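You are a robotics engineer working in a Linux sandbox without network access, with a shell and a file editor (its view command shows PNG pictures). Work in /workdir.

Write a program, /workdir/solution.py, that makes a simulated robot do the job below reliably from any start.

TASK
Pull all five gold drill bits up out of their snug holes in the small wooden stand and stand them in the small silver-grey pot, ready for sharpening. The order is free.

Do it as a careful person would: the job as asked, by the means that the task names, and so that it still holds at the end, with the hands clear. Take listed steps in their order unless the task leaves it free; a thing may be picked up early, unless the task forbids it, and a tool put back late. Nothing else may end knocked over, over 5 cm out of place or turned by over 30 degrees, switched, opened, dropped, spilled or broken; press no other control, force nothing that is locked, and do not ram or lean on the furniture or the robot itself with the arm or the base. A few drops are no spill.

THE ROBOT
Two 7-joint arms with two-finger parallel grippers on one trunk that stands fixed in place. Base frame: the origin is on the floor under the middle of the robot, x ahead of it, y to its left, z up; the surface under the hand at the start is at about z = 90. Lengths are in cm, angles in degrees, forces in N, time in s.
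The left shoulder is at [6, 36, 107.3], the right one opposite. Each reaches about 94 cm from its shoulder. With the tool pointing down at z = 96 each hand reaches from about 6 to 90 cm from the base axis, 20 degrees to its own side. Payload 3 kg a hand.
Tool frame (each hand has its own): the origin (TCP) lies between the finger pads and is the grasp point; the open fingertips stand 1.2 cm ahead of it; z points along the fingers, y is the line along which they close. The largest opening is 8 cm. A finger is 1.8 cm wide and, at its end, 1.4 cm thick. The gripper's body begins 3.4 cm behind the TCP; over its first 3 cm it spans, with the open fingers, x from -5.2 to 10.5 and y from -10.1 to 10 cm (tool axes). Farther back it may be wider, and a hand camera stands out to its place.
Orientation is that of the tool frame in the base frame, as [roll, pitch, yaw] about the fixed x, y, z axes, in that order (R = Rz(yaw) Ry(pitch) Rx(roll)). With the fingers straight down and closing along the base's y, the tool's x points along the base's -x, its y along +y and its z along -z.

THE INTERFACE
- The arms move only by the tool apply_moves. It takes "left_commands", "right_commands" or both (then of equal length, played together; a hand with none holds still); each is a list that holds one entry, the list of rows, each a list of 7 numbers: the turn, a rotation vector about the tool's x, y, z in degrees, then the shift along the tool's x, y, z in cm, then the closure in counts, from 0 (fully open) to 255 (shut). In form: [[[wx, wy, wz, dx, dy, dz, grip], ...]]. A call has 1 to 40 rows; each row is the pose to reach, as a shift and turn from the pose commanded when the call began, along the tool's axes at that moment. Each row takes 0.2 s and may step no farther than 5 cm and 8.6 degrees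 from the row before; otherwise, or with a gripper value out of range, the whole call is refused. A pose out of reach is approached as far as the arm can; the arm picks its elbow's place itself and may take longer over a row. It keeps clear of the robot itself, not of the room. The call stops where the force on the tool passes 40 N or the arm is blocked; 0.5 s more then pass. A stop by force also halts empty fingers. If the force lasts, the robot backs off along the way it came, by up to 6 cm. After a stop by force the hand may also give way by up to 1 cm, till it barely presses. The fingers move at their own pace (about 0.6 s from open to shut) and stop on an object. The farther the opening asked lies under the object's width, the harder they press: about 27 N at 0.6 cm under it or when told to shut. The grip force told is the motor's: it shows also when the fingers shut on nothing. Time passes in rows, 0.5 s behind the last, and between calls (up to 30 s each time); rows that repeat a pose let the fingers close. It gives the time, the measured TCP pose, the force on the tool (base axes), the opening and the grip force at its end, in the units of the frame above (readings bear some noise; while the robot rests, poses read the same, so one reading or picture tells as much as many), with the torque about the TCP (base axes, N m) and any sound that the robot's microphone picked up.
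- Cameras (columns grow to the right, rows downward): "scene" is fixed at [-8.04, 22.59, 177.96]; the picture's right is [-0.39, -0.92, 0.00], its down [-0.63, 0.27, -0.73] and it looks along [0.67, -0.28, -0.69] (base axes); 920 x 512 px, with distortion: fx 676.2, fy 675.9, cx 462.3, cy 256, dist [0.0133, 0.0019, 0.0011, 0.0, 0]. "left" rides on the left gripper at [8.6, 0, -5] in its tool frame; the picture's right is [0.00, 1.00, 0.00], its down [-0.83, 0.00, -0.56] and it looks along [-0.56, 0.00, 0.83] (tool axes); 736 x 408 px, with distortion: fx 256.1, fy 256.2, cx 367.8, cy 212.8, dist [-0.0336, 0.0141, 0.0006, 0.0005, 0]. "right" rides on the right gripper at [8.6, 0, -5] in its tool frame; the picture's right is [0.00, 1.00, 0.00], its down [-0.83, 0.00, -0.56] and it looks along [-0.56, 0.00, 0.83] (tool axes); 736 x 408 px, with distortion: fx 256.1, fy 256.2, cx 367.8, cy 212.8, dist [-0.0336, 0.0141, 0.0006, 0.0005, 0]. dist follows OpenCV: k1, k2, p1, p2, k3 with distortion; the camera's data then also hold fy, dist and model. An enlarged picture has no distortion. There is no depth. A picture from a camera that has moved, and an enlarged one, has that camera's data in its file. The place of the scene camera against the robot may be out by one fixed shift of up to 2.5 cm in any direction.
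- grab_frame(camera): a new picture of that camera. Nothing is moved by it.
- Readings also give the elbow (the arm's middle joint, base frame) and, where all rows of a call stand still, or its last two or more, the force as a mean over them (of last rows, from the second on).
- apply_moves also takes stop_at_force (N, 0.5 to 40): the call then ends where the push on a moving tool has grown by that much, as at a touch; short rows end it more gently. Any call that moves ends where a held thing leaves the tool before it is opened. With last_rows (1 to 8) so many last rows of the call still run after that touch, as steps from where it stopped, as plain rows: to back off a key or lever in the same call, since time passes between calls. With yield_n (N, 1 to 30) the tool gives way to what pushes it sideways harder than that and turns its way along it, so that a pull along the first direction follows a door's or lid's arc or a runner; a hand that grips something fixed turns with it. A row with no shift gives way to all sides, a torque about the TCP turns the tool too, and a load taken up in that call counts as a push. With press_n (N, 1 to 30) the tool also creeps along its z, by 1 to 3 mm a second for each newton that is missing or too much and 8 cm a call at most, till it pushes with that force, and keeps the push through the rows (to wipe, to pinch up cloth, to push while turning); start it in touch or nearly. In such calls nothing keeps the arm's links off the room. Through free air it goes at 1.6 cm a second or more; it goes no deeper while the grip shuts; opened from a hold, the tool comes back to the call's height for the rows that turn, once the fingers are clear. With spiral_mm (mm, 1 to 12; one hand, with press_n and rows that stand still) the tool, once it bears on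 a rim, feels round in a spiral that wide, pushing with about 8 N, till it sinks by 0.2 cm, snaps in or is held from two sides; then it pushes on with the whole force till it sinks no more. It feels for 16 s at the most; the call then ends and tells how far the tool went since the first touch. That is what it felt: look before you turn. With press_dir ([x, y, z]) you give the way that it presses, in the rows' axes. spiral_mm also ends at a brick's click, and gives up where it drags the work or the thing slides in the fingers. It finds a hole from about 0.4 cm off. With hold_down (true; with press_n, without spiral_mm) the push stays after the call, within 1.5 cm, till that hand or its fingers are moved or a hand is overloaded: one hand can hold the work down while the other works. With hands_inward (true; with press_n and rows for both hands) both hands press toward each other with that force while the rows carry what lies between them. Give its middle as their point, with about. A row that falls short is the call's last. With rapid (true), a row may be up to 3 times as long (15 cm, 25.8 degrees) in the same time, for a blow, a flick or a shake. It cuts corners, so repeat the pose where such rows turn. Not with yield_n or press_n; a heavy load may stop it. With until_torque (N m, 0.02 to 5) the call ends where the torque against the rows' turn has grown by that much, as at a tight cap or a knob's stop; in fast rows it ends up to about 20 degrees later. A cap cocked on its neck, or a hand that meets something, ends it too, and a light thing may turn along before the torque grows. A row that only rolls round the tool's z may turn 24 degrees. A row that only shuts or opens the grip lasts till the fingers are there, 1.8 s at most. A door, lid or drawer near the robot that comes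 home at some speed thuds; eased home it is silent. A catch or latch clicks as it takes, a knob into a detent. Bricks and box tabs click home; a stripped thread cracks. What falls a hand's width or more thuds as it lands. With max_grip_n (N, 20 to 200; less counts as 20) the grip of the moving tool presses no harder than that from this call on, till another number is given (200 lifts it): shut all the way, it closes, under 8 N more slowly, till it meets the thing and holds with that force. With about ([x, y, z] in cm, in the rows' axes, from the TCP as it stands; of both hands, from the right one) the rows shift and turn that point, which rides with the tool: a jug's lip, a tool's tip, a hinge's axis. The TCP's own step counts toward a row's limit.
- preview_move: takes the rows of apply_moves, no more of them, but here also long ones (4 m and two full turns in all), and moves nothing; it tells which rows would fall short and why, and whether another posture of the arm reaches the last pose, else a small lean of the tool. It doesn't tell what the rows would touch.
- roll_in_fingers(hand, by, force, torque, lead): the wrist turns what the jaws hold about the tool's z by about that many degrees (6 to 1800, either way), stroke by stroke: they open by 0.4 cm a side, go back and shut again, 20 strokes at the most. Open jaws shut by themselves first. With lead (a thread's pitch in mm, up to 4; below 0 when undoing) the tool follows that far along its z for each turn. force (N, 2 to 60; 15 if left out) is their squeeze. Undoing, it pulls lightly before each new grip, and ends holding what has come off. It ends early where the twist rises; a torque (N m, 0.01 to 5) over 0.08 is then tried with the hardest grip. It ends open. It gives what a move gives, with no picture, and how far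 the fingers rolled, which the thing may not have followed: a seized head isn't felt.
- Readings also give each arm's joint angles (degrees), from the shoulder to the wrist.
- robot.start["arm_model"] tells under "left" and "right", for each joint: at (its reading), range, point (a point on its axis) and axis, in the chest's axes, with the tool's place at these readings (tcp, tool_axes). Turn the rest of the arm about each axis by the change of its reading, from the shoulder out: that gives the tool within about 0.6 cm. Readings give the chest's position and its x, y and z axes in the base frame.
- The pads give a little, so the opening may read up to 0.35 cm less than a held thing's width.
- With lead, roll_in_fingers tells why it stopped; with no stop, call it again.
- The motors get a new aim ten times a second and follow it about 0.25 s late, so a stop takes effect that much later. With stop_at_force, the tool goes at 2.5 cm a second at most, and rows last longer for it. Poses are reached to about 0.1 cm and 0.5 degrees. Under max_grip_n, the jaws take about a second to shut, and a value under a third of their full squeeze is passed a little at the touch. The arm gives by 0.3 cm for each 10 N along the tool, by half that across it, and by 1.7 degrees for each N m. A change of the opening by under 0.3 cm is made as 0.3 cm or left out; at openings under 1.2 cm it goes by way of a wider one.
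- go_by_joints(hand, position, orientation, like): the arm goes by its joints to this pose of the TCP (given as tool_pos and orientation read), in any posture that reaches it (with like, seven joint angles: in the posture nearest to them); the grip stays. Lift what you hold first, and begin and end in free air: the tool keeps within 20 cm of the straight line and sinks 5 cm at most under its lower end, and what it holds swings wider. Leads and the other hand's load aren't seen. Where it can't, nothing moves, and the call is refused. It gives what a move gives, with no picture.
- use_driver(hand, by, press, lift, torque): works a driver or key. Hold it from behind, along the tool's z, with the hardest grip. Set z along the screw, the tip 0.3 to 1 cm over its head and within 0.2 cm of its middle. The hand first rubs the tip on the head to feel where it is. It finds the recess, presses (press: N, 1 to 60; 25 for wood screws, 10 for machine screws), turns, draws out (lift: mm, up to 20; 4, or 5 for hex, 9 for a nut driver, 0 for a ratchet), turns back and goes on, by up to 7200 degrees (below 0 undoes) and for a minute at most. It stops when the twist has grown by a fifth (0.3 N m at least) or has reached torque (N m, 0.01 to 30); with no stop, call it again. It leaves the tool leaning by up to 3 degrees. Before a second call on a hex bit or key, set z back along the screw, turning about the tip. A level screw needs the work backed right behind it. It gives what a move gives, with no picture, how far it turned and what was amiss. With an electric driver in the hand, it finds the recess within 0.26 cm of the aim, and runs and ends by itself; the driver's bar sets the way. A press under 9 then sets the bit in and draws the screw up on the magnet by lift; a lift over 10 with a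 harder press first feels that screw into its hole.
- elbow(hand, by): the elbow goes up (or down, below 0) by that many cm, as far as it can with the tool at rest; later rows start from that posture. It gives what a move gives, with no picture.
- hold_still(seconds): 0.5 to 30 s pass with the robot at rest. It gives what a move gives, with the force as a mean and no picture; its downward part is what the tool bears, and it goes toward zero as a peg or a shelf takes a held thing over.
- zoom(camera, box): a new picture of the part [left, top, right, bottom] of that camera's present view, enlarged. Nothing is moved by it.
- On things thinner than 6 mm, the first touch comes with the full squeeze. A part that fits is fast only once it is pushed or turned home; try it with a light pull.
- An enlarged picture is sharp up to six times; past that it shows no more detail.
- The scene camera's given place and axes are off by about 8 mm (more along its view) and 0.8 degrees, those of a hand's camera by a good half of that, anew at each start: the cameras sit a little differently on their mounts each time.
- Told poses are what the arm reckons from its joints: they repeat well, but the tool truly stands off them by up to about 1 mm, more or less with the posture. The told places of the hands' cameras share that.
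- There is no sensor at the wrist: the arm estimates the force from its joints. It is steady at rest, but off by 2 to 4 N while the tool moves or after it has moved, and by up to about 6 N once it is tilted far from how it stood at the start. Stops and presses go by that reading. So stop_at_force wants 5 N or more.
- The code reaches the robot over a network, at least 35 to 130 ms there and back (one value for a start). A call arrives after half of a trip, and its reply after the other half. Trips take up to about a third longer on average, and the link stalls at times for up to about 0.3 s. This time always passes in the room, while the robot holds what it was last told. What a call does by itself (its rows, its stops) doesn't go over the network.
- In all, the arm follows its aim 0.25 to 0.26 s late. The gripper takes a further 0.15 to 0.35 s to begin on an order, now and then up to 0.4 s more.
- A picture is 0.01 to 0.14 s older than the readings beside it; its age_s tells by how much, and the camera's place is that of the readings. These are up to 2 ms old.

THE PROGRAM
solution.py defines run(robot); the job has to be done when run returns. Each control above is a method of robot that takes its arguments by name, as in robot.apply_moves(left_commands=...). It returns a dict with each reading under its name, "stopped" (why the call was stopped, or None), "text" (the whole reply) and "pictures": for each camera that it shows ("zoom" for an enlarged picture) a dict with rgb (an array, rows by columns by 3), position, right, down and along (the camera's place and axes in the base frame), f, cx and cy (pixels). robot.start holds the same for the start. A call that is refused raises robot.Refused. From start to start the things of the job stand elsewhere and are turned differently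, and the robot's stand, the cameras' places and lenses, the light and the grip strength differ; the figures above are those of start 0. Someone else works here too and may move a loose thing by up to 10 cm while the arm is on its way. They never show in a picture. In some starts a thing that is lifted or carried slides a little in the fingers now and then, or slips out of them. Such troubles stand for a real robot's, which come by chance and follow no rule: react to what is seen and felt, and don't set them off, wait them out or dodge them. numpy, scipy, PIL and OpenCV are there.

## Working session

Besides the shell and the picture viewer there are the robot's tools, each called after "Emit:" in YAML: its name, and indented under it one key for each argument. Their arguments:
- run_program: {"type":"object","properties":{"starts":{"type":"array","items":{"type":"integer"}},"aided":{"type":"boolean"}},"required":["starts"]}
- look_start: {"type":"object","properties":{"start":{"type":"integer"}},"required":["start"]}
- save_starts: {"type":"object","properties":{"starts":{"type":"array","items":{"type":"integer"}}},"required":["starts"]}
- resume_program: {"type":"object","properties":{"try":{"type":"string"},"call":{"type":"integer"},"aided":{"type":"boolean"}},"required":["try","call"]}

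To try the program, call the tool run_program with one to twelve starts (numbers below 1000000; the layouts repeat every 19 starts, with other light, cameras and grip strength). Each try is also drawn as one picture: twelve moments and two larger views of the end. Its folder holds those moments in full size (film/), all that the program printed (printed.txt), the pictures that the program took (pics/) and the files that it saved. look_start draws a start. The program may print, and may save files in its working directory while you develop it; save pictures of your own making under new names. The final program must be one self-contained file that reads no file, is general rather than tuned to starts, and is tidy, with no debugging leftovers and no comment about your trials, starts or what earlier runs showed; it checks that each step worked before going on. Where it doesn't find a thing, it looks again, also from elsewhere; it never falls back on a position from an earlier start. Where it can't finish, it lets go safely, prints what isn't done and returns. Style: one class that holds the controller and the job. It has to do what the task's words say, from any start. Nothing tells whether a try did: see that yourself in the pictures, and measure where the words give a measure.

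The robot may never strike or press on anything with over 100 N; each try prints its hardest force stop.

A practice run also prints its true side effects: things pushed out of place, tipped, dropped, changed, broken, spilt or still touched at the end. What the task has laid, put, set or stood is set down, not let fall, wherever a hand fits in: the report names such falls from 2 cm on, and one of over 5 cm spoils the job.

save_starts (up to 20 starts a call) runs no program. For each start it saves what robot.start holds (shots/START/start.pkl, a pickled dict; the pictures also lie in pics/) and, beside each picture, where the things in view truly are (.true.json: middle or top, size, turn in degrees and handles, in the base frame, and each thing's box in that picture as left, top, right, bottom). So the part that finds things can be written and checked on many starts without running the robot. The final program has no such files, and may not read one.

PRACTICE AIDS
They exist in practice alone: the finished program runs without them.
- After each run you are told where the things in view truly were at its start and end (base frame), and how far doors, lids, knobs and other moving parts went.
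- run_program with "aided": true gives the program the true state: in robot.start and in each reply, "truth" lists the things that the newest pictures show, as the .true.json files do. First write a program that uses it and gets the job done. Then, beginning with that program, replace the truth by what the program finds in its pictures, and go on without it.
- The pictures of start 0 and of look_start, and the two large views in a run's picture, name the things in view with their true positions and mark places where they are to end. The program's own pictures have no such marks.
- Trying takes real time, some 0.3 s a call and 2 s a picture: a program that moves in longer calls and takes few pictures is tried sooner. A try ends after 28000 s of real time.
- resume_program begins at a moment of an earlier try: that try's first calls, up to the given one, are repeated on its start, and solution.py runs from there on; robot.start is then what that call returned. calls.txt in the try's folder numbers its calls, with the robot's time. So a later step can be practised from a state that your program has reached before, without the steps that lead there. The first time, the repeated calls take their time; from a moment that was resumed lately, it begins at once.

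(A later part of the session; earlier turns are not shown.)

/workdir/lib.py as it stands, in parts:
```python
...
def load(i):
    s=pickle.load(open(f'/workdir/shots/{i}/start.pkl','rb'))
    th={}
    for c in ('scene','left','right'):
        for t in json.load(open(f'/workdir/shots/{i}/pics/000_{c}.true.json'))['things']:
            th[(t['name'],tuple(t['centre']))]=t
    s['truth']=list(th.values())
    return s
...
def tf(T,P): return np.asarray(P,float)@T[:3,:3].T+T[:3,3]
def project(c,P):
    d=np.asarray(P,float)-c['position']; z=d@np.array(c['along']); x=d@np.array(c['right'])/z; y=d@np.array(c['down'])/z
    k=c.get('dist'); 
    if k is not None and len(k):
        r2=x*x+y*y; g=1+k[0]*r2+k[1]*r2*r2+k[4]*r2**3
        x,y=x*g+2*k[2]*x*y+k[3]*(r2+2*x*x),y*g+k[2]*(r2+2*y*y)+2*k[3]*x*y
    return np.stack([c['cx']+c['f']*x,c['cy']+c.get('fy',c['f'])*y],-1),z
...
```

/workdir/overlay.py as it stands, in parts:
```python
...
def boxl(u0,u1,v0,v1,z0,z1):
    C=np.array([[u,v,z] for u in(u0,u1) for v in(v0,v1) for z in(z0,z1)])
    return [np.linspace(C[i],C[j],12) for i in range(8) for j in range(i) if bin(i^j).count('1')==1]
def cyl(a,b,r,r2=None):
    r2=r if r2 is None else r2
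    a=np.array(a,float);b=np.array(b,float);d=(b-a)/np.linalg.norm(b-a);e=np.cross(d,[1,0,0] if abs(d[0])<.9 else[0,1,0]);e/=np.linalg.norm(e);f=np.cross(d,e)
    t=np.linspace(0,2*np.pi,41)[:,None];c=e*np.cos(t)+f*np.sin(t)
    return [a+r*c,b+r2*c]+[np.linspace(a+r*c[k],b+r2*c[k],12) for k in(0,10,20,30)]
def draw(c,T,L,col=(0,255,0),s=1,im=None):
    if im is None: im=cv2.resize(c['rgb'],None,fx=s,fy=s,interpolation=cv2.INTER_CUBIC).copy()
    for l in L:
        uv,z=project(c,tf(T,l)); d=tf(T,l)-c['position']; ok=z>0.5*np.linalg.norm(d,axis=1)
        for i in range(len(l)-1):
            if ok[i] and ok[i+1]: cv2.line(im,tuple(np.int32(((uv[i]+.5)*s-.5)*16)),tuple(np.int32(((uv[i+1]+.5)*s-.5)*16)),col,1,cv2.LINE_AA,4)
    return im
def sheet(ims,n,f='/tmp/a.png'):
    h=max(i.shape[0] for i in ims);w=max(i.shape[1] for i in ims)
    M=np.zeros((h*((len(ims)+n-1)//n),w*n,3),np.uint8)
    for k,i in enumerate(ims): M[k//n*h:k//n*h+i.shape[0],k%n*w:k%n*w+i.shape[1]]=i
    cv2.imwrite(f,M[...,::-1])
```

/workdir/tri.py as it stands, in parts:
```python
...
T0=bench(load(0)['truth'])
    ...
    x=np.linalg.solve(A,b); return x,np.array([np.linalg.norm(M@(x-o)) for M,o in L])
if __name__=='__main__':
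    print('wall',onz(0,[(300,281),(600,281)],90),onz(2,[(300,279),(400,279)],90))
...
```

```bash
cd /workdir; cat runs/006*/printed.txt | sed 's/  */ /g; s/None \[\]//' | cut -c1-330 | grep -v '^ [0-9]' | head -120
```

```text
BIT 0.6
 brush pot 6.0 [60.5, 29.8, 94.3] 0 [90.0, 98.5]
at 8.2 [ 0.02 -0.04 0.17] F [-1.4, 0.1, 2.2] w 1.43 0.1 
shut 9.4 [ 0.03 -0.06 0.17] F [-0.6, 0.6, 3.3] w 0.6 26.9 
hold 10.2 [ 0.03 -0.06 0.17] F [-0.6, 0.5, 3.4] w 0.6 26.8 
 brush pot 6.0 [60.5, 29.8, 94.3] 0 [90.0, 98.5]
pull 11.1 [ 0.02 -0.08 0. ] F [0.6, 0.5, -0.3] w 0.6 27.4 
pull 11.9 [ 0.02 -0.07 -0.01] F [1.0, 0.5, -0.1] w 0.6 26.9 
pull 12.9 [ 0.01 -0.06 0. ] F [1.1, -1.0, -0.9] w 0.6 27.1 
pull 14.1 [ 0.02 -0.05 0.02] F [-1.8, -0.4, -0.3] w 0.6 27.5 
pull 15.3 [ 0.02 -0.06 -0.01] F [-0.7, -0.8, -0.8] w 0.6 27.2 
pull 16.7 [ 0.01 -0.02 0.04] F [-0.7, -0.2, -2.7] w 0.6 27.3 
 brush pot 6.0 [60.5, 29.8, 94.3] 0 [90.0, 98.5]
 drill bit 0.6 [74.9, 30.0, 110.8] 0 [105.7, 116.0]
over 19.9 [ 0. 0.02 -0.03] F [-0.7, 0.3, -1.3] w 0.6 28.0 
 brush pot 6.0 [60.5, 29.8, 94.3] 0 [90.0, 98.5]
 drill bit 0.6 [61.7, 29.8, 105.5] 0 [100.4, 110.7]
in 22.8 [-0.01 0.01 -0.03] F [-0.7, -1.3, -0.4] w 0.6 27.4 
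down 25.6 [0.07 0. 1.18] F [-0.1, 0.3, 0.6] w 0.6 26.9 stopped in row 11 (left hand): the force on the tool changed by as much as was asked; the commanded pose now lies on the row's line, as far along as the tool got ["stopped in row 11 (left hand): the force on the tool changed by as much as was asked; the commanded pose now li
rest 26.4 [0. 0. 0.] F [0.3, 0.2, 0.3] w 0.6 27.2 
 brush pot 6.0 [60.5, 29.8, 94.3] 0 [90.0, 98.5]
 drill bit 0.6 [61.7, 29.8, 95.7] 0 [90.5, 100.8]
open 27.7 [-0.01 0. 0. ] F [-0.8, 0.6, -0.8] w 1.8 0.0 
up 29.3 [-0.02 0. -0.05] F [-0.5, 1.5, -1.7] w 1.8 0.0 
 brush pot 6.0 [60.5, 29.8, 94.3] 0 [90.0, 98.5]
 drill bit 0.6 [59.9, 30.8, 95.3] 23 [90.4, 100.2]
BIT 0.7
 brush pot 6.0 [60.5, 29.8, 94.3] 0 [90.0, 98.5]
 drill bit 0.6 [59.9, 30.8, 95.3] 23 [90.4, 100.2]
at 34.0 [-0.08 -0.02 0.12] F [0.1, -0.7, 3.2] w 1.5 0.1 
shut 35.0 [-0.04 -0.03 0.12] F [0.8, -0.3, 3.2] w 0.7 27.2 
hold 35.8 [-0.04 -0.03 0.12] F [0.8, -0.3, 3.2] w 0.7 26.9 
 brush pot 6.0 [60.5, 29.8, 94.3] 0 [90.0, 98.5]
 drill bit 0.6 [59.9, 30.8, 95.3] 23 [90.4, 100.2]
pull 36.7 [ 0. -0.07 0. ] F [-0.3, -0.3, 2.3] w 0.7 26.7 
pull 37.5 [-0.11 -0.03 -0.04] F [-0.7, -0.1, -0.3] w 0.7 26.9 
pull 38.5 [-0.09 -0.02 -0.03] F [-0.3, -0.2, 0.2] w 0.7 26.6 
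pull 39.8 [-0.07 -0.02 -0.02] F [-1.4, -0.8, -2.0] w 0.7 27.2 
pull 40.9 [-0.11 -0.03 0.01] F [-1.0, 0.6, -1.1] w 0.7 27.2 
pull 42.3 [-0.09 -0.05 -0.02] F [-1.1, -0.1, -1.3] w 0.7 27.1 
 brush pot 6.0 [60.5, 29.8, 94.3] 0 [90.0, 98.5]
 drill bit 0.7 [75.0, 27.0, 111.2] 0 [105.6, 116.7]
 drill bit 0.6 [59.9, 30.8, 95.3] 23 [90.4, 100.2]
over 45.5 [-0.07 -0.02 -0.1 ] F [-1.6, -0.6, -1.6] w 0.7 27.5 
 brush pot 6.0 [60.5, 29.8, 94.3] 0 [90.0, 98.5]
 drill bit 0.7 [60.9, 30.9, 105.9] 0 [100.4, 111.5]
 drill bit 0.6 [59.9, 30.8, 95.3] 23 [90.4, 100.2]
in 48.4 [-0.06 -0.04 0. ] F [0.6, 1.1, -1.4] w 0.7 27.3 
down 51.0 [ 0.02 -0.04 1.03] F [-0.4, 0.5, -0.9] w 0.7 25.9 stopped in row 10 (left hand): the force on the tool changed by as much as was asked; the commanded pose now lies on the row's line, as far along as the tool got ["stopped in row 10 (left hand): the force on the tool changed by as much as was asked; the commanded pose n
rest 51.8 [0. 0. 0.] F [-0.5, 0.5, -0.9] w 0.7 26.7 
 brush pot 6.0 [60.5, 29.8, 94.3] 0 [90.0, 98.5]
 drill bit 0.7 [60.9, 30.9, 96.0] 0 [90.4, 101.5]
 drill bit 0.6 [59.9, 30.7, 95.3] 23 [90.4, 100.2]
open 52.9 [-0.05 0.01 0.01] F [-0.4, 1.1, -0.6] w 1.9 0.1 
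up 54.5 [-0.13 0.01 0. ] F [0.2, -0.4, -0.4] w 1.9 0.0 
 brush pot 6.0 [60.5, 29.8, 94.3] 0 [90.0, 98.5]
 drill bit 0.7 [60.8, 31.0, 96.0] 0 [90.4, 101.5]
 drill bit 0.6 [59.9, 30.7, 95.3] 23 [90.4, 100.2]
BIT 0.8
 brush pot 6.0 [60.5, 29.8, 94.3] 0 [90.0, 98.5]
 drill bit 0.7 [60.8, 30.9, 95.9] 0 [90.4, 101.5]
 drill bit 0.6 [59.9, 30.7, 95.3] 23 [90.4, 100.2]
at 59.1 [-0.07 0.02 -0.04] F [-0.5, 1.6, -0.5] w 1.6 0.0 
shut 60.4 [-0.07 0.01 -0.04] F [0.0, 1.5, -0.8] w 0.8 27.1 
hold 61.1 [-0.07 0.01 -0.04] F [-0.1, 1.4, -0.8] w 0.8 27.5 
 brush pot 6.0 [60.5, 29.8, 94.3] 0 [90.0, 98.5]
 drill bit 0.7 [60.8, 30.9, 95.9] 0 [90.4, 101.5]
 drill bit 0.6 [59.9, 30.7, 95.3] 23 [90.4, 100.2]
pull 62.1 [-0.08 0.04 -0.02] F [-0.7, -0.3, -1.3] w 0.8 27.1 
pull 63.1 [-0.09 0.02 -0.01] F [-0.6, 0.3, -0.9] w 0.8 26.9 
pull 63.9 [-0.08 0.03 0.01] F [0.2, -0.8, -1.6] w 0.8 27.2 
pull 65.0 [-0.08 0.03 0.02] F [0.0, 0.3, -2.0] w 0.8 27.0 
pull 65.9 [-0.11 0.02 -0.03] F [-0.9, 0.7, -1.2] w 0.8 26.9 
pull 67.2 [-0.07 0.01 -0.01] F [-0.2, 0.2, -1.0] w 0.8 27.5 
 brush pot 6.0 [60.5, 29.8, 94.3] 0 [90.0, 98.5]
 drill bit 0.8 [75.0, 24.0, 111.7] 0 [105.8, 117.7]
 drill bit 0.7 [60.8, 30.9, 95.9] 0 [90.4, 101.5]
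 drill bit 0.6 [59.9, 30.7, 95.3] 23 [90.4, 100.2]
over 70.5 [-0.12 0.05 -0.06] F [0.5, -0.2, -1.5] w 0.8 27.2 
 brush pot 6.0 [60.5, 29.8, 94.3] 0 [90.0, 98.5]
 drill bit 0.8 [59.5, 30.5, 106.4] 0 [100.5, 112.4]
 drill bit 0.7 [60.8, 30.9, 95.9] 0 [90.4, 101.5]
 drill bit 0.6 [59.9, 30.7, 95.3] 23 [90.4, 100.2]
in 73.4 [-0.09 -0. -0.07] F [0.7, 0.8, -1.0] w 0.8 27.4 
down 75.9 [ 0.17 -0.06 1.76] F [-1.2, -1.0, -1.2] w 0.8 26.8 stopped in row 10 (left hand): the arm was blocked (hand on something outside); the commanded pose is now the measured one ['the left wrist leant on something, up to 43 N', 'hardest press of base, trunk or arm so far: 42 N', 'stops so far: 1', 'stopped in row 10 (left 
rest 76.7 [0.01 0. 0. ] F [-1.1, -0.9, -1.1] w 0.8 27.2 None ['the left wrist leant on something, up to 9 N', 'hardest press of base, trunk or arm so far: 42 N', 'stops so far: 1']
 brush pot 6.0 [60.5, 29.8, 94.3] 0 [90.0, 98.5]
 drill bit 0.8 [59.9, 30.4, 97.3] 1 [91.3, 103.2]
 drill bit 0.7 [61.1, 31.7, 95.9] 8 [90.4, 101.5]
 drill bit 0.6 [60.4, 30.9, 95.2] 25 [90.3, 100.0]
open 77.8 [0.05 0.03 0.07] F [0.2, 0.3, -1.5] w 2.0 0.1 None ['the left wrist leant on something, up to 10 N', 'hardest press of base, trunk or arm so far: 42 N', 'stops so far: 1']
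up 79.2 [-0.17 0.15 -0.04] F [-1.3, -1.0, -2.3] w 2.0 0.1 None ['the left wrist leant on something, up to 9 N', 'hardest press of base, trunk or arm so far: 42 N', 'stops so far: 1']
 brush pot 6.0 [60.5, 29.8, 94.3] 0 [90.0, 98.5]
 drill bit 0.8 [59.9, 30.3, 96.3] 0 [90.4, 102.3]
 drill bit 0.7 [61.1, 31.7, 95.9] 8 [90.4, 101.5]
 drill bit 0.6 [60.3, 30.8, 95.2] 26 [90.4, 100.0]
BIT 0.9
 brush pot 6.0 [60.5, 29.8, 94.3] 0 [90.0, 98.5]
 drill bit 0.8 [59.9, 30.3, 96.3] 0 [90.4, 102.3]
 drill bit 0.7 [61.1, 31.7, 95.9] 8 [90.4, 101.5]
 drill bit 0.6 [60.3, 30.8, 95.2] 26 [90.4, 100.0]
at 86.0 [0.04 0.1 0.08] F [0.0, -0.5, -0.1] w 1.7 0.1 None ['hardest press of base, trunk or arm so far: 42 N', 'stops so far: 1']
shut 87.2 [0.04 0.09 0.11] F [-0.1, -0.5, -0.4] w 0.9 26.8 None ['hardest press of base, trunk or arm so far: 42 N', 'stops so far: 1']
hold 88.0 [0.04 0.09 0.11] F [-0.1, -0.5, -0.4] w 0.9 26.9 None ['hardest press of base, trunk or arm so far: 42 N', 'stops so far: 1']
 brush pot 6.0 [60.5, 29.8, 94.3] 0 [90.0, 98.5]
 drill bit 0.8 [59.9, 30.3, 96.3] 0 [90.4, 102.3]
 drill bit 0.7 [61.1, 31.7, 95.9] 8 [90.4, 101.5]
 drill bit 0.6 [60.3, 30.8, 95.2] 26 [90.4, 100.0]
pull 88.9 [0.02 0.11 0.14] F [-0.6, -0.7, -1.8] w 0.9 26.5 None ['hardest press of base, trunk or arm so far: 42 N', 'stops so far: 1']
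pull 89.7 [0.01 0.12 0.17] F [-0.1, 0.2, -1.8] w 0.9 27.4 None ['hardest press of base, trunk or arm so far: 42 N', 'stops so far: 1']
pull 90.7 [0. 0.11 0.12] F [-1.0, -0.4, -4.0] w 0.9 26.7 None ['hardest press of base, trunk or arm so far: 42 N', 'stops so far: 1']
pull 91.9 [0.01 0.1 0.09] F [-0.6, -1.5, -1.7] w 0.9 27.6 None ['hardest press of base, trunk or arm so far: 42 N', 'stops so far: 1']
pull 93.1 [0. 0.13 0.09] F [-0.5, -1.2, -1.8] w 0.9 27.3 None ['hardest press of base, trunk or arm so far: 42 N', 'stops so far: 1']
pull 94.5 [-0.01 0.15 0.09] F [-0.7, -0.8, -1.4] w 0.9 27.2 None ['hardest press of base, trunk or arm so far: 42 N', 'stops so far: 1']
 brush pot 6.0 [60.5, 29.8, 94.3] 0 [90.0, 98.5]
 drill bit 0.9 [75.0, 21.2, 112.2] 1 [105.8, 118.6]
 drill bit 0.8 [59.9, 30.3, 96.3] 0 [90.4, 102.3]
 drill bit 0.7 [61.1, 31.7, 95.9] 8 [90.4, 101.5]
 drill bit 0.6 [60.3, 30.8, 95.2] 26 [90.4, 100.0]
over 100.1 [-0.17 0.1 -0.16] F [0.0, 0.3, -1.2] w 0.9 27.2 None ['hardest press of base, trunk or arm so far: 42 N', 'stops so far: 1']
```

```bash
cd /workdir; ls; cp runs/006_start0/log.pkl phys0.pkl; python3 -c "
from overlay import *
log=pickle.load(open('phys0.pkl','rb'))
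print([l[0] for l in log])
ims=[log[k][1]['pictures']['left']['rgb'][60:,170:570] for k in (1,2,3,4,21,22,27,28,30)]
sheet([cv2.resize(i,None,fx=1.2,fy=1.2,interpolation=cv2.INTER_CUBIC) for i in ims],3)"
```

```text
__pycache__
cams.py
handviews.pkl
lib.py
ov1.py
ov2.py
overlay.py
pics
runs
shots
solution.py
start0
summ.py
summ2.py
survey0.pkl
tri.py
['pre', 'shut', 'held', 'hover', 'down', 'after', 'pre', 'shut', 'held', 'hover', 'down', 'after', 'pre', 'shut', 'held', 'hover', 'down', 'after', 'pre', 'shut', 'held', 'hover', 'down', 'after', 'pre', 'shut', 'held', 'hover', 'down', 'after', 'end']
```

View /tmp/a.png

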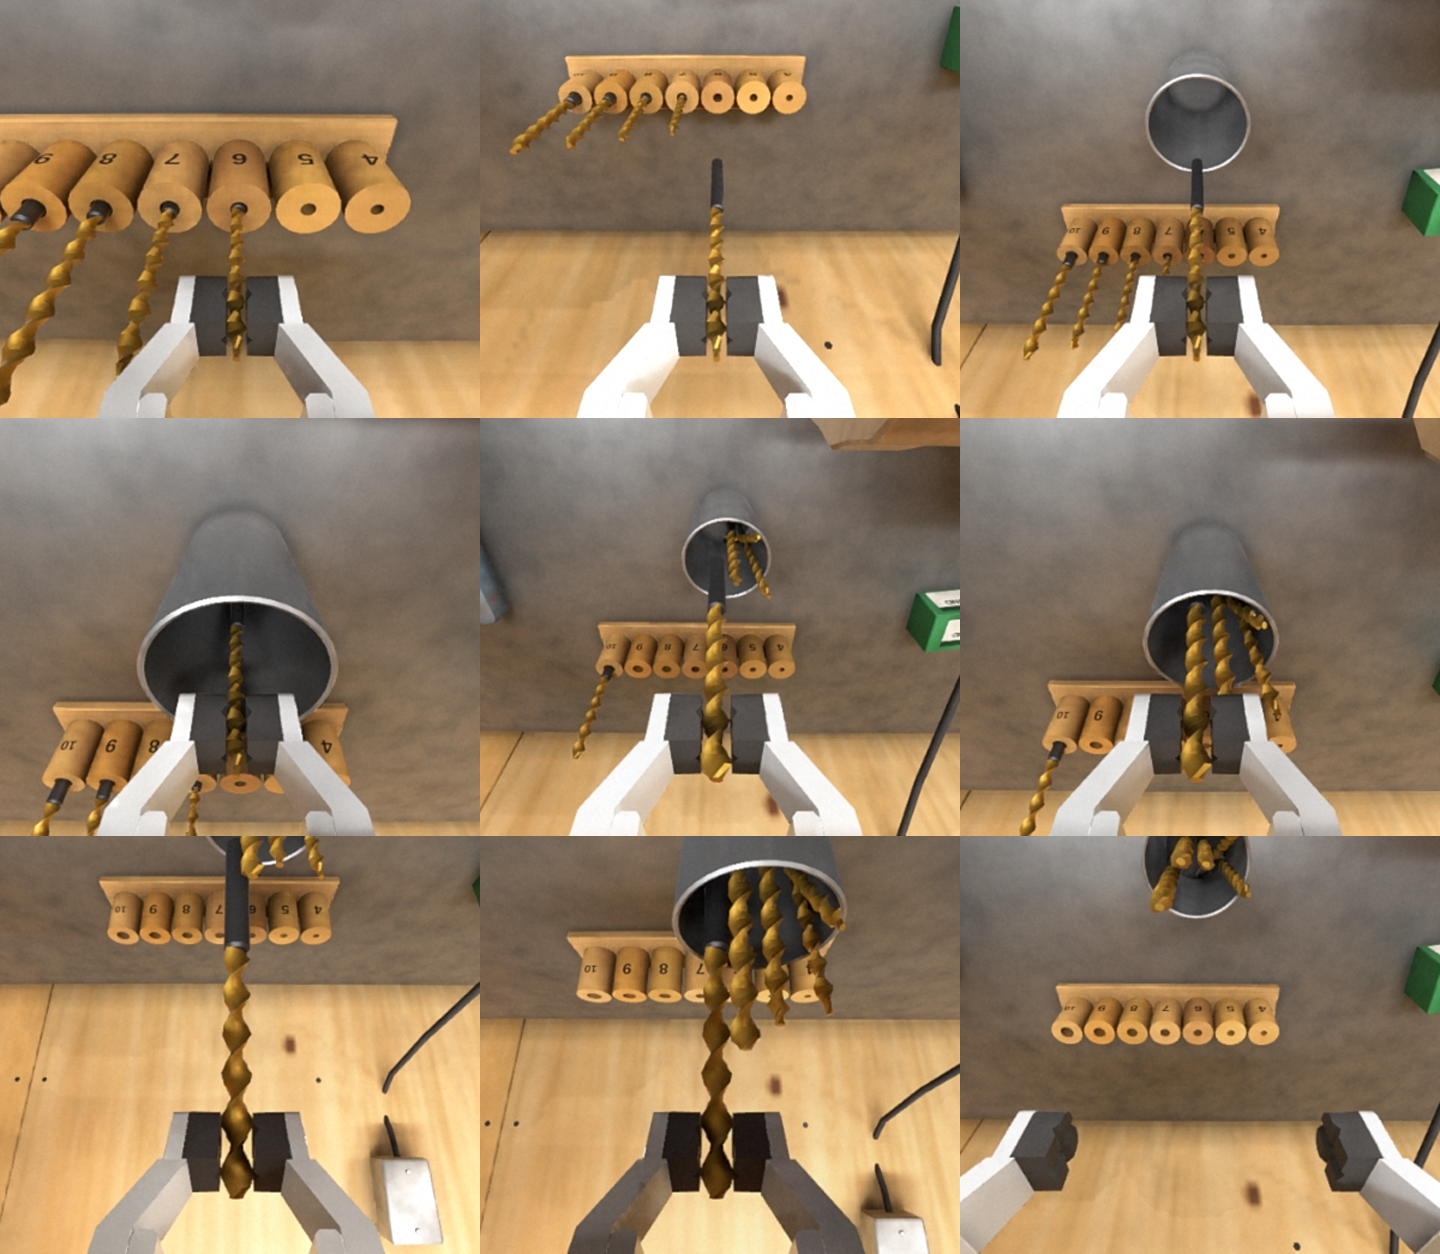

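```bash
cd /workdir; cat > standfit.py <<'E'
from lib import *
from scipy.optimize import least_squares
from scipy.ndimage import map_coordinates
G=dict(r=1.4,zt=4.8,a=2.4,v0=-7.8,v1=13.8,zp=.8)
POSTS=np.arange(-6,13,3.)
def woodness(rgb):
    f=cv2.GaussianBlur(rgb.astype(np.float32),(0,0),.8)
    return (f[...,0]-f[...,2])/(f.sum(-1)+30)
def corrected(c,m):
    R=np.stack([c['right'],c['down'],c['along']],1); d=dict(c); d['position']=c['position']+R@m[:3]
    d['right'],d['down'],d['along']=(R@Ro.from_rotvec(m[3:]).as_matrix()).T
    return d
def frame(x):
    T=np.eye(4); T[:3,:3]=Ro.from_euler('z',x[3]).as_matrix(); T[:3,3]=x[:3]; return T
ANG=np.linspace(0,2*np.pi,24,endpoint=False); CIRC=np.stack([np.cos(ANG),np.sin(ANG),0*ANG],1)
def edges(eye,g):
    P=[];D=[]
    for v in POSTS:
        P.append([0,v,g['zt']]+g['r']*CIRC); D.append(np.cross([0,0,1],CIRC))
        e=eye[:2]-[0,v]; a=np.arctan2(e[1],e[0]); b=np.arccos(min(1,g['r']/np.linalg.norm(e)))
        for s in(a-b,a+b):
            P.append([[g['r']*np.cos(s),v+g['r']*np.sin(s),z] for z in np.linspace(1.4,4.4,6)]); D.append([[0,0,1]]*6)
    C=np.array([[-g['a'],g['v0']],[g['a'],g['v0']],[g['a'],g['v1']],[-g['a'],g['v1']]])
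    for i,n in enumerate((10,30,10,30)):
        for z in(0,g['zp']):
            a,b=np.r_[C[i],z],np.r_[C[(i+1)%4],z]; P.append(a+(b-a)*np.linspace(.08,.92,n)[:,None]); D.append([(b-a)/np.linalg.norm(b-a)]*n)
    return np.vstack(P),np.vstack(D)
def silhouette(c,T,g,S=3):
    h,w=c['rgb'].shape[:2]; m=np.zeros((h*S,w*S),np.uint8)
    parts=[np.vstack([[0,v,z]+g['r']*CIRC for z in(g['zp'],g['zt'])]) for v in POSTS]
    parts+=[np.array([[u,v+k,z] for u in(-g['a'],g['a']) for k in(0,(g['v1']-g['v0'])/6) for z in(0,g['zp'])]) for v in np.linspace(g['v0'],g['v1'],7)[:-1]]
    for p in parts: cv2.fillConvexPoly(m,cv2.convexHull(np.int32(np.round((project(c,tf(T,p))[0]+.5)*S-.5))),1)
    b=np.zeros((h,w),np.uint8)
    for k,v in enumerate(POSTS[:5]): cv2.fillConvexPoly(b,cv2.convexHull(np.int32(np.round(project(c,tf(T,np.vstack([[0,v,z]+.8*CIRC for z in(4.8,14.5-.8*k)])))[0]))),1)
    return m,b
def measure(c,W,T,g,reach):
    eye=tf(np.linalg.inv(T),c['position']); P,D=edges(eye,g)
    uv=project(c,tf(T,P))[0]; t=project(c,tf(T,P+.01*D))[0]-uv; n=t[:,::-1]*[1,-1]/np.linalg.norm(t,axis=1)[:,None]
    m,b=silhouette(c,T,g); at=lambda q:map_coordinates(m,((q+.5)*3-.5).T[::-1],order=0)
    n[at(uv+1.2*n)>at(uv-1.2*n)]*=-1
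    h,w=W.shape
    ok=(at(uv+.8*n)==0)&(at(uv+4*n)==0)&(at(uv-.8*n)==1)&(at(uv-3*n)==1)&(map_coordinates(b,(uv+2*n).T[::-1],order=0)==0)&(uv>reach+3).all(1)&(uv<[w-reach-4,h-reach-4]).all(1)
    s=np.arange(-reach,reach+.01,.25); Q=uv[:,None]+s[None,:,None]*n[:,None]
    f=lambda o:map_coordinates(W,(Q+o*n[:,None]).transpose(2,0,1)[::-1],order=1)
    d=f(-1)-f(1); k=d.argmax(1); ok&=(d.max(1)>.03)&(k>0)&(k<len(s)-1)
    return np.flatnonzero(ok),(uv+s[k][:,None]*n)[ok],n[ok],eye
def fit(pics,x0,g=G,free=(),m0=np.zeros(6),prior=None,verbose=True):
    Ws=[woodness(c['rgb']) for c in pics]; x=np.r_[x0,m0,[g[k] for k in free]]
    GG=lambda x:{**g,**dict(zip(free,x[10:]))}
    for reach in(14,10,6,4,3,3):
        M=[measure(corrected(c,x[4:10]),W,frame(x),GG(x),reach) for c,W in zip(pics,Ws)]
        def res(x):
            r=[((project(corrected(c,x[4:10]),tf(frame(x),edges(eye,GG(x))[0][i]))[0]-uv)*n).sum(1) for c,(i,uv,n,eye) in zip(pics,M)]
            return np.concatenate(r+[x[4:7]/.5,x[7:10]/.01,[(x[2]-90)/.1]])
        o=least_squares(res,x,loss='soft_l1',f_scale=.5,x_scale='jac'); x=o.x
    if verbose: print([len(m[0]) for m in M],'med res',np.median(abs(o.fun)).round(2))
    return x,M
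if __name__=='__main__':
    np.set_printoptions(precision=3)
    log=pickle.load(open('survey0.pkl','rb')); P=[list(r['pictures'].values())[0] for r in log]
    ph=pickle.load(open('phys0.pkl','rb')); Q=[l[1]['pictures']['left'] for l in ph]
    pics=[P[0],P[2],P[4],P[7],Q[0],Q[18],Q[20],Q[24],Q[30]]
    x,M=fit(pics,[75,24,90,0],free=tuple(G)); print(x[:4],x[4:7],np.degrees(x[7:10]),dict(zip(G,x[10:].round(3))))
    x,M=fit(pics,[75,24,90,0]); print(x[:4],x[4:7],np.degrees(x[7:10]))
    from overlay import sheet
    ims=[]
    for c,(i,uv,n,e) in zip(pics,M):
        im=cv2.resize(c['rgb'],None,fx=2,fy=2,interpolation=cv2.INTER_CUBIC).copy()
        for p in uv: cv2.circle(im,tuple(np.int32(p*2+.5)),1,(0,255,0),-1)
        a=np.int32(uv.mean(0)*2); ims.append(im[max(0,a[1]-150):a[1]+150,max(0,a[0]-340):a[0]+340])
    sheet([ims[k] for k in(2,3,5,8)],2)
E
time python3 standfit.py
```

```text
[107, 96, 97, 103, 92, 82, 90, 39, 100] med res 0.35
[74.939 24.043 90.039  0.   ] [-0.051  0.163  0.098] [ 0.072  0.165 -0.06 ] {'r': np.float64(1.503), 'zt': np.float64(4.697), 'a': np.float64(2.604), 'v0': np.float64(-8.138), 'v1': np.float64(14.196), 'zp': np.float64(0.406)}
[101, 96, 96, 105, 88, 56, 72, 48, 97] med res 0.8
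[74.97  24.05  90.355 -0.008] [0.056 0.243 0.145] [-0.349 -0.011  0.187]
real	0m7.391s
user	0m9.982s
sys	0m0.201s
```

View /tmp/a.png

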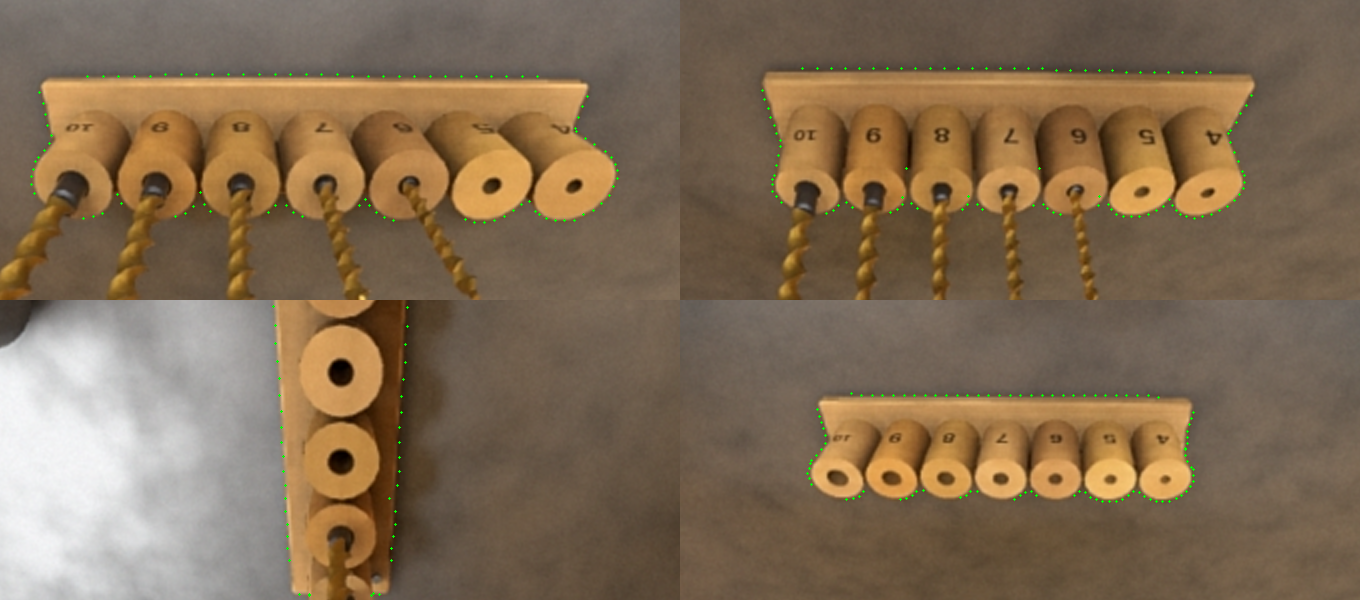

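```bash
cd /workdir; python3 - <<'E'
import re
s=open('standfit.py').read()
s=s.replace("return (f[...,0]-f[...,2])/(f.sum(-1)+30)","return (f[...,0]-KB*f[...,2])/400")
s=s.replace("G=dict(r=1.4,zt=4.8,a=2.4,v0=-7.8,v1=13.8,zp=.8)","G=dict(r=1.4,zt=4.8,a=2.5,v0=-8,v1=14,zp=.8,bias=0)\nimport sys\nKB=float(sys.argv[1]) if __name__=='__main__' else .7")
s=s.replace("[0]-uv)*n).sum(1) for","[0]-uv)*n).sum(1)+GG(x)['bias'] for")
s=s.replace("(d.max(1)>.03)","(d.max(1)>.02)")
s=s.replace("x,M=fit(pics,[75,24,90,0]); print(x[:4],x[4:7],np.degrees(x[7:10]))","x,M=fit(pics,[75,24,90,0],free=('bias',)); print(x[:4],x[4:7],np.degrees(x[7:10]),x[10])")
s=s.replace("dict(zip(G,x[10:].round(3)))","x[10:]")
open('standfit.py','w').write(s)
E
for k in 1 .7 .3; do python3 standfit.py $k; done
```

```text
[101, 108, 107, 111, 102, 87, 93, 52, 102] med res 0.14
[74.935 24.074 90.25   0.001] [0.011 0.152 0.042] [-0.105  0.121 -0.101] [ 1.386  4.513  2.52  -7.987 13.997  0.383  0.104]
[101, 100, 101, 107, 98, 52, 79, 48, 98] med res 0.2
[74.928 24.069 90.014  0.001] [0.008 0.189 0.026] [ 0.006  0.1   -0.046] -0.3107282098325303
[102, 106, 106, 108, 102, 80, 82, 48, 101] med res 0.2
[74.927 24.065 90.225  0.001] [0.013 0.142 0.047] [-0.085  0.095 -0.106] [ 1.388  4.525  2.512 -7.949 13.952  0.466  0.068]
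[101, 100, 100, 107, 100, 52, 78, 47, 100] med res 0.15
[74.928 24.07  90.007  0.   ] [0.012 0.188 0.033] [ 0.028  0.095 -0.052] -0.3555593407135188
[102, 106, 104, 108, 102, 59, 80, 48, 101] med res 0.22
[74.922 24.069 90.172  0.   ] [0.014 0.141 0.048] [-0.071  0.097 -0.094] [ 1.39   4.576  2.484 -7.916 13.902  0.606  0.031]
[101, 100, 97, 107, 99, 52, 78, 47, 99] med res 0.17
[74.927 24.069 90.    -0.   ] [0.011 0.182 0.04 ] [ 0.04   0.1   -0.054] -0.4136794408511124
```

```bash
cd /workdir; cat > solution.py <<'E'
import sys; sys.path.insert(0,'/workdir')
from lib import *
def run(robot):
    s=robot.start
    st={'p':np.array(s['left_tool_pos']),'R':Ro.from_euler('xyz',s['left_orientation'],degrees=True).as_matrix()}
    log=[]
    def go(p,R,grip=0):
        p=np.array(p)+[75,24,0]
        d=st['R'].T@(np.array(p)-st['p']); w=Ro.from_matrix(st['R'].T@R).as_rotvec(degrees=True)
        n=int(max(np.linalg.norm(d)/3,np.linalg.norm(w)/6))+1
        r=robot.apply_moves(left_commands=[[[*map(float,w*k/n),*map(float,d*k/n),grip] for k in range(1,n+1)]])
        st['p']=np.array(p,float); st['R']=R
        if r['stopped']: print(r['text'])
        log.append(robot.grab_frame(camera='left')['pictures']['left'])
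    D=np.diag([-1.,1,-1])
    def RR(yaw=0,pitch=0): return Ro.from_euler('yz',[-pitch,yaw],degrees=True).as_matrix()@D
    go([-22,15,124],RR(0,-25))
    go([-34,15,122],RR(0,-10))
    go([-30,10,122],RR(90,-10))
    go([-28,0,122],RR(90,10))
    go([-22,2,122],RR(-90,10))
    go([-20,2,130],RR(-90,50))
    go([-20,5,132],RR(0,50))
    go([-20,10,134],RR(0,75))
    pickle.dump(log,open('log.pkl','wb'))
E
```

```text
(no output)
```

Emit:
run_program:
  starts: [0]

```text
start 0: the program ran to its end; ended at 24 s after 16 calls; force stops 0; side effects: none; picture: runs/007_start0/film.png
truly, at the start (base frame, cm): drill bit middle [75.0, 18.0, 97.5], turned -90.0 degrees; brush pot middle [60.5, 29.8, 94.3], turned 162.0 degrees; drill bit middle [75.0, 21.0, 97.1], turned -90.0 degrees; drill bit middle [75.0, 24.0, 96.7], turned -90.0 degrees; drill bit middle [75.0, 27.0, 96.3], turned -90.0 degrees; drill bit middle [75.0, 30.0, 95.9], turned -90.0 degrees; tapper crank middle [43.0, -52.5, 120.0], turned to 0.0 degrees (shut 0.0, open 360.0); sisal buffing wheel middle [45.0, 34.0, 106.0], turned to 0.0 degrees (shut 0.0, open 360.0); tapper spindle middle [43.0, -48.0, 115.1], slid to 0.0 (shut 0.0, open 1.2); tapper slider middle [42.0, -48.0, 115.6], slid to 0.04 (shut 0.0, open 4.1); aluminum strip middle [67.8, -70.6, 90.1], turned -10.0 degrees; second strip end middle [66.5, -78.0, 90.1], turned to 0.0 degrees (shut 0.0, open 130.0); spray can middle [83.0, -37.0, 100.0], turned -90.0 degrees; buffing machine switch middle [36.4, 55.0, 95.2], turned to -0.0 degrees (shut 0.0, open 50.0); aluminum strip middle [39.5, -73.0, 90.1], turned -90.0 degrees; drill press speed dial middle [50.0, 2.5, 143.0], turned to 0.0 degrees (shut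 0.0, open 120.0)
truly, at the end (base frame, cm): tapper crank middle [43.0, -52.5, 120.0], turned to 0.0 degrees (shut 0.0, open 360.0); tapper spindle middle [43.0, -48.0, 115.1], slid to 0.0 (shut 0.0, open 1.2); tapper slider middle [42.0, -48.0, 115.6], slid to 0.04 (shut 0.0, open 4.1); aluminum strip middle [67.8, -70.6, 90.1], turned -10.0 degrees; second strip end middle [66.5, -78.0, 90.1], turned to 0.0 degrees (shut 0.0, open 130.0); drill press speed dial middle [50.0, 2.5, 143.0], turned to 0.0 degrees (shut 0.0, open 120.0); tape roll middle [81.1, 38.5, 154.2], turned -89.0 degrees; spray can middle [83.0, -37.0, 100.0], turned -90.0 degrees; fluid bottle middle [78.3, 26.7, 161.0], turned -93.0 degrees; aluminum strip middle [39.5, -73.0, 90.1], turned -90.0 degrees; drill press quill middle [45.0, -5.0, 136.0], slid to -0.0 (shut -0.1, open 6.2); drill press chuck middle [45.0, -5.0, 125.9], turned to 0.0 degrees (shut 0.0, open 360.0); chuck guard middle [42.4, -4.9, 127.3], turned to 0.0 degrees (shut 0.0, open 100.0); oil bottle middle [75.0, -27.0, 98.5], turned -90.0 degrees; drill press switch middle [37.4, -5.0, 144.2], turned to -0.0 degrees (shut 0.0, open 50.0); strip end middle [32.0, -73.0, 90.1], turned to 0.0 degrees (shut 0.0, open 130.0)
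truly, parts that move: tapper crank turns from 0 (shut) to 360 (open) degrees: 0 at the start, 0 to 0 on the way, 0 at the end; sisal buffing wheel turns from 0 (shut) to 360 (open) degrees: 0 at the start, 0 to 0 on the way, 0 at the end; tapper spindle slides from 0 (shut) to 12 (open) mm: 0 at the start, 0 to 0 on the way, 0 at the end; tapper slider slides from 0 (shut) to 41 (open) mm: 0.4 at the start, 0.4 to 0.4 on the way, 0.4 at the end; second strip end turns from 0 (shut) to 130 (open) degrees: 0 at the start, 0 to 0 on the way, 0 at the end; buffing machine switch turns from 0 (shut) to 50 (open) degrees: -0 at the start, -0 to -0 on the way, -0 at the end; drill press speed dial turns from 0 (shut) to 120 (open) degrees: 0 at the start, 0 to 0 on the way, 0 at the end; drill press chuck turns from 0 (shut) to 360 (open) degrees: 0 at the start, 0 to 0 on the way, 0 at the end
```

```bash
cd /workdir; cp runs/007_start0/log.pkl survey1.pkl; cat > ov3.py <<'E'
from overlay import *
from standfit import corrected
m=np.r_[0.012,0.188,0.033,np.radians([0.028,0.095,-0.052])]
V=[corrected(c,m) for c in pickle.load(open('survey1.pkl','rb'))]
L=[]
L+=boxl(-41,-3,-40,-18,90,93)           # base
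L+=boxl(-39,-19,-39,-19,107,109)        # table
L+=boxl(-24,-22.5,-38,-20,109,111.5)
L+=cyl((-10,-29,93),(-10,-29,135),3)     # column
L+=boxl(-19,-5.5,-33.5,-24.5,102,109)        # bracket
L+=boxl(-37,-4,-35.5,-22.5,135,152)        # head
L+=boxl(-37,9,-37,-21,152,161)        # cover
L+=cyl((2.5,-29,133),(2.5,-29,152),6)     # motor
L+=cyl((-30,-29,120),(-30,-29,132),6)     # guard
L+=cyl((-30,8.8,106),(-30,11.2,106),7.5)
L+=cyl((-30,8.3,106),(-30,11.7,106),2.5)
L+=cyl((-30,11.2,106),(-30,21,106),.8)
L+=cyl((-30,23,106),(-30,39,106),7)
L+=cyl((-30,21,106),(-30,23,106),5,7)
L+=boxl(-39,-21,22,40,90,91)
L+=boxl(-37,-23,24,38,91,99)
L+=boxl(-2,19,-15,60,150,152)
L+=[np.linspace([-23,31,93],[17,23,107],20)]
if __name__=='__main__': sheet([draw(c,T0,L,s=1.2) for c in V],2)
E
python3 ov3.py
```

```text
(no output)
```

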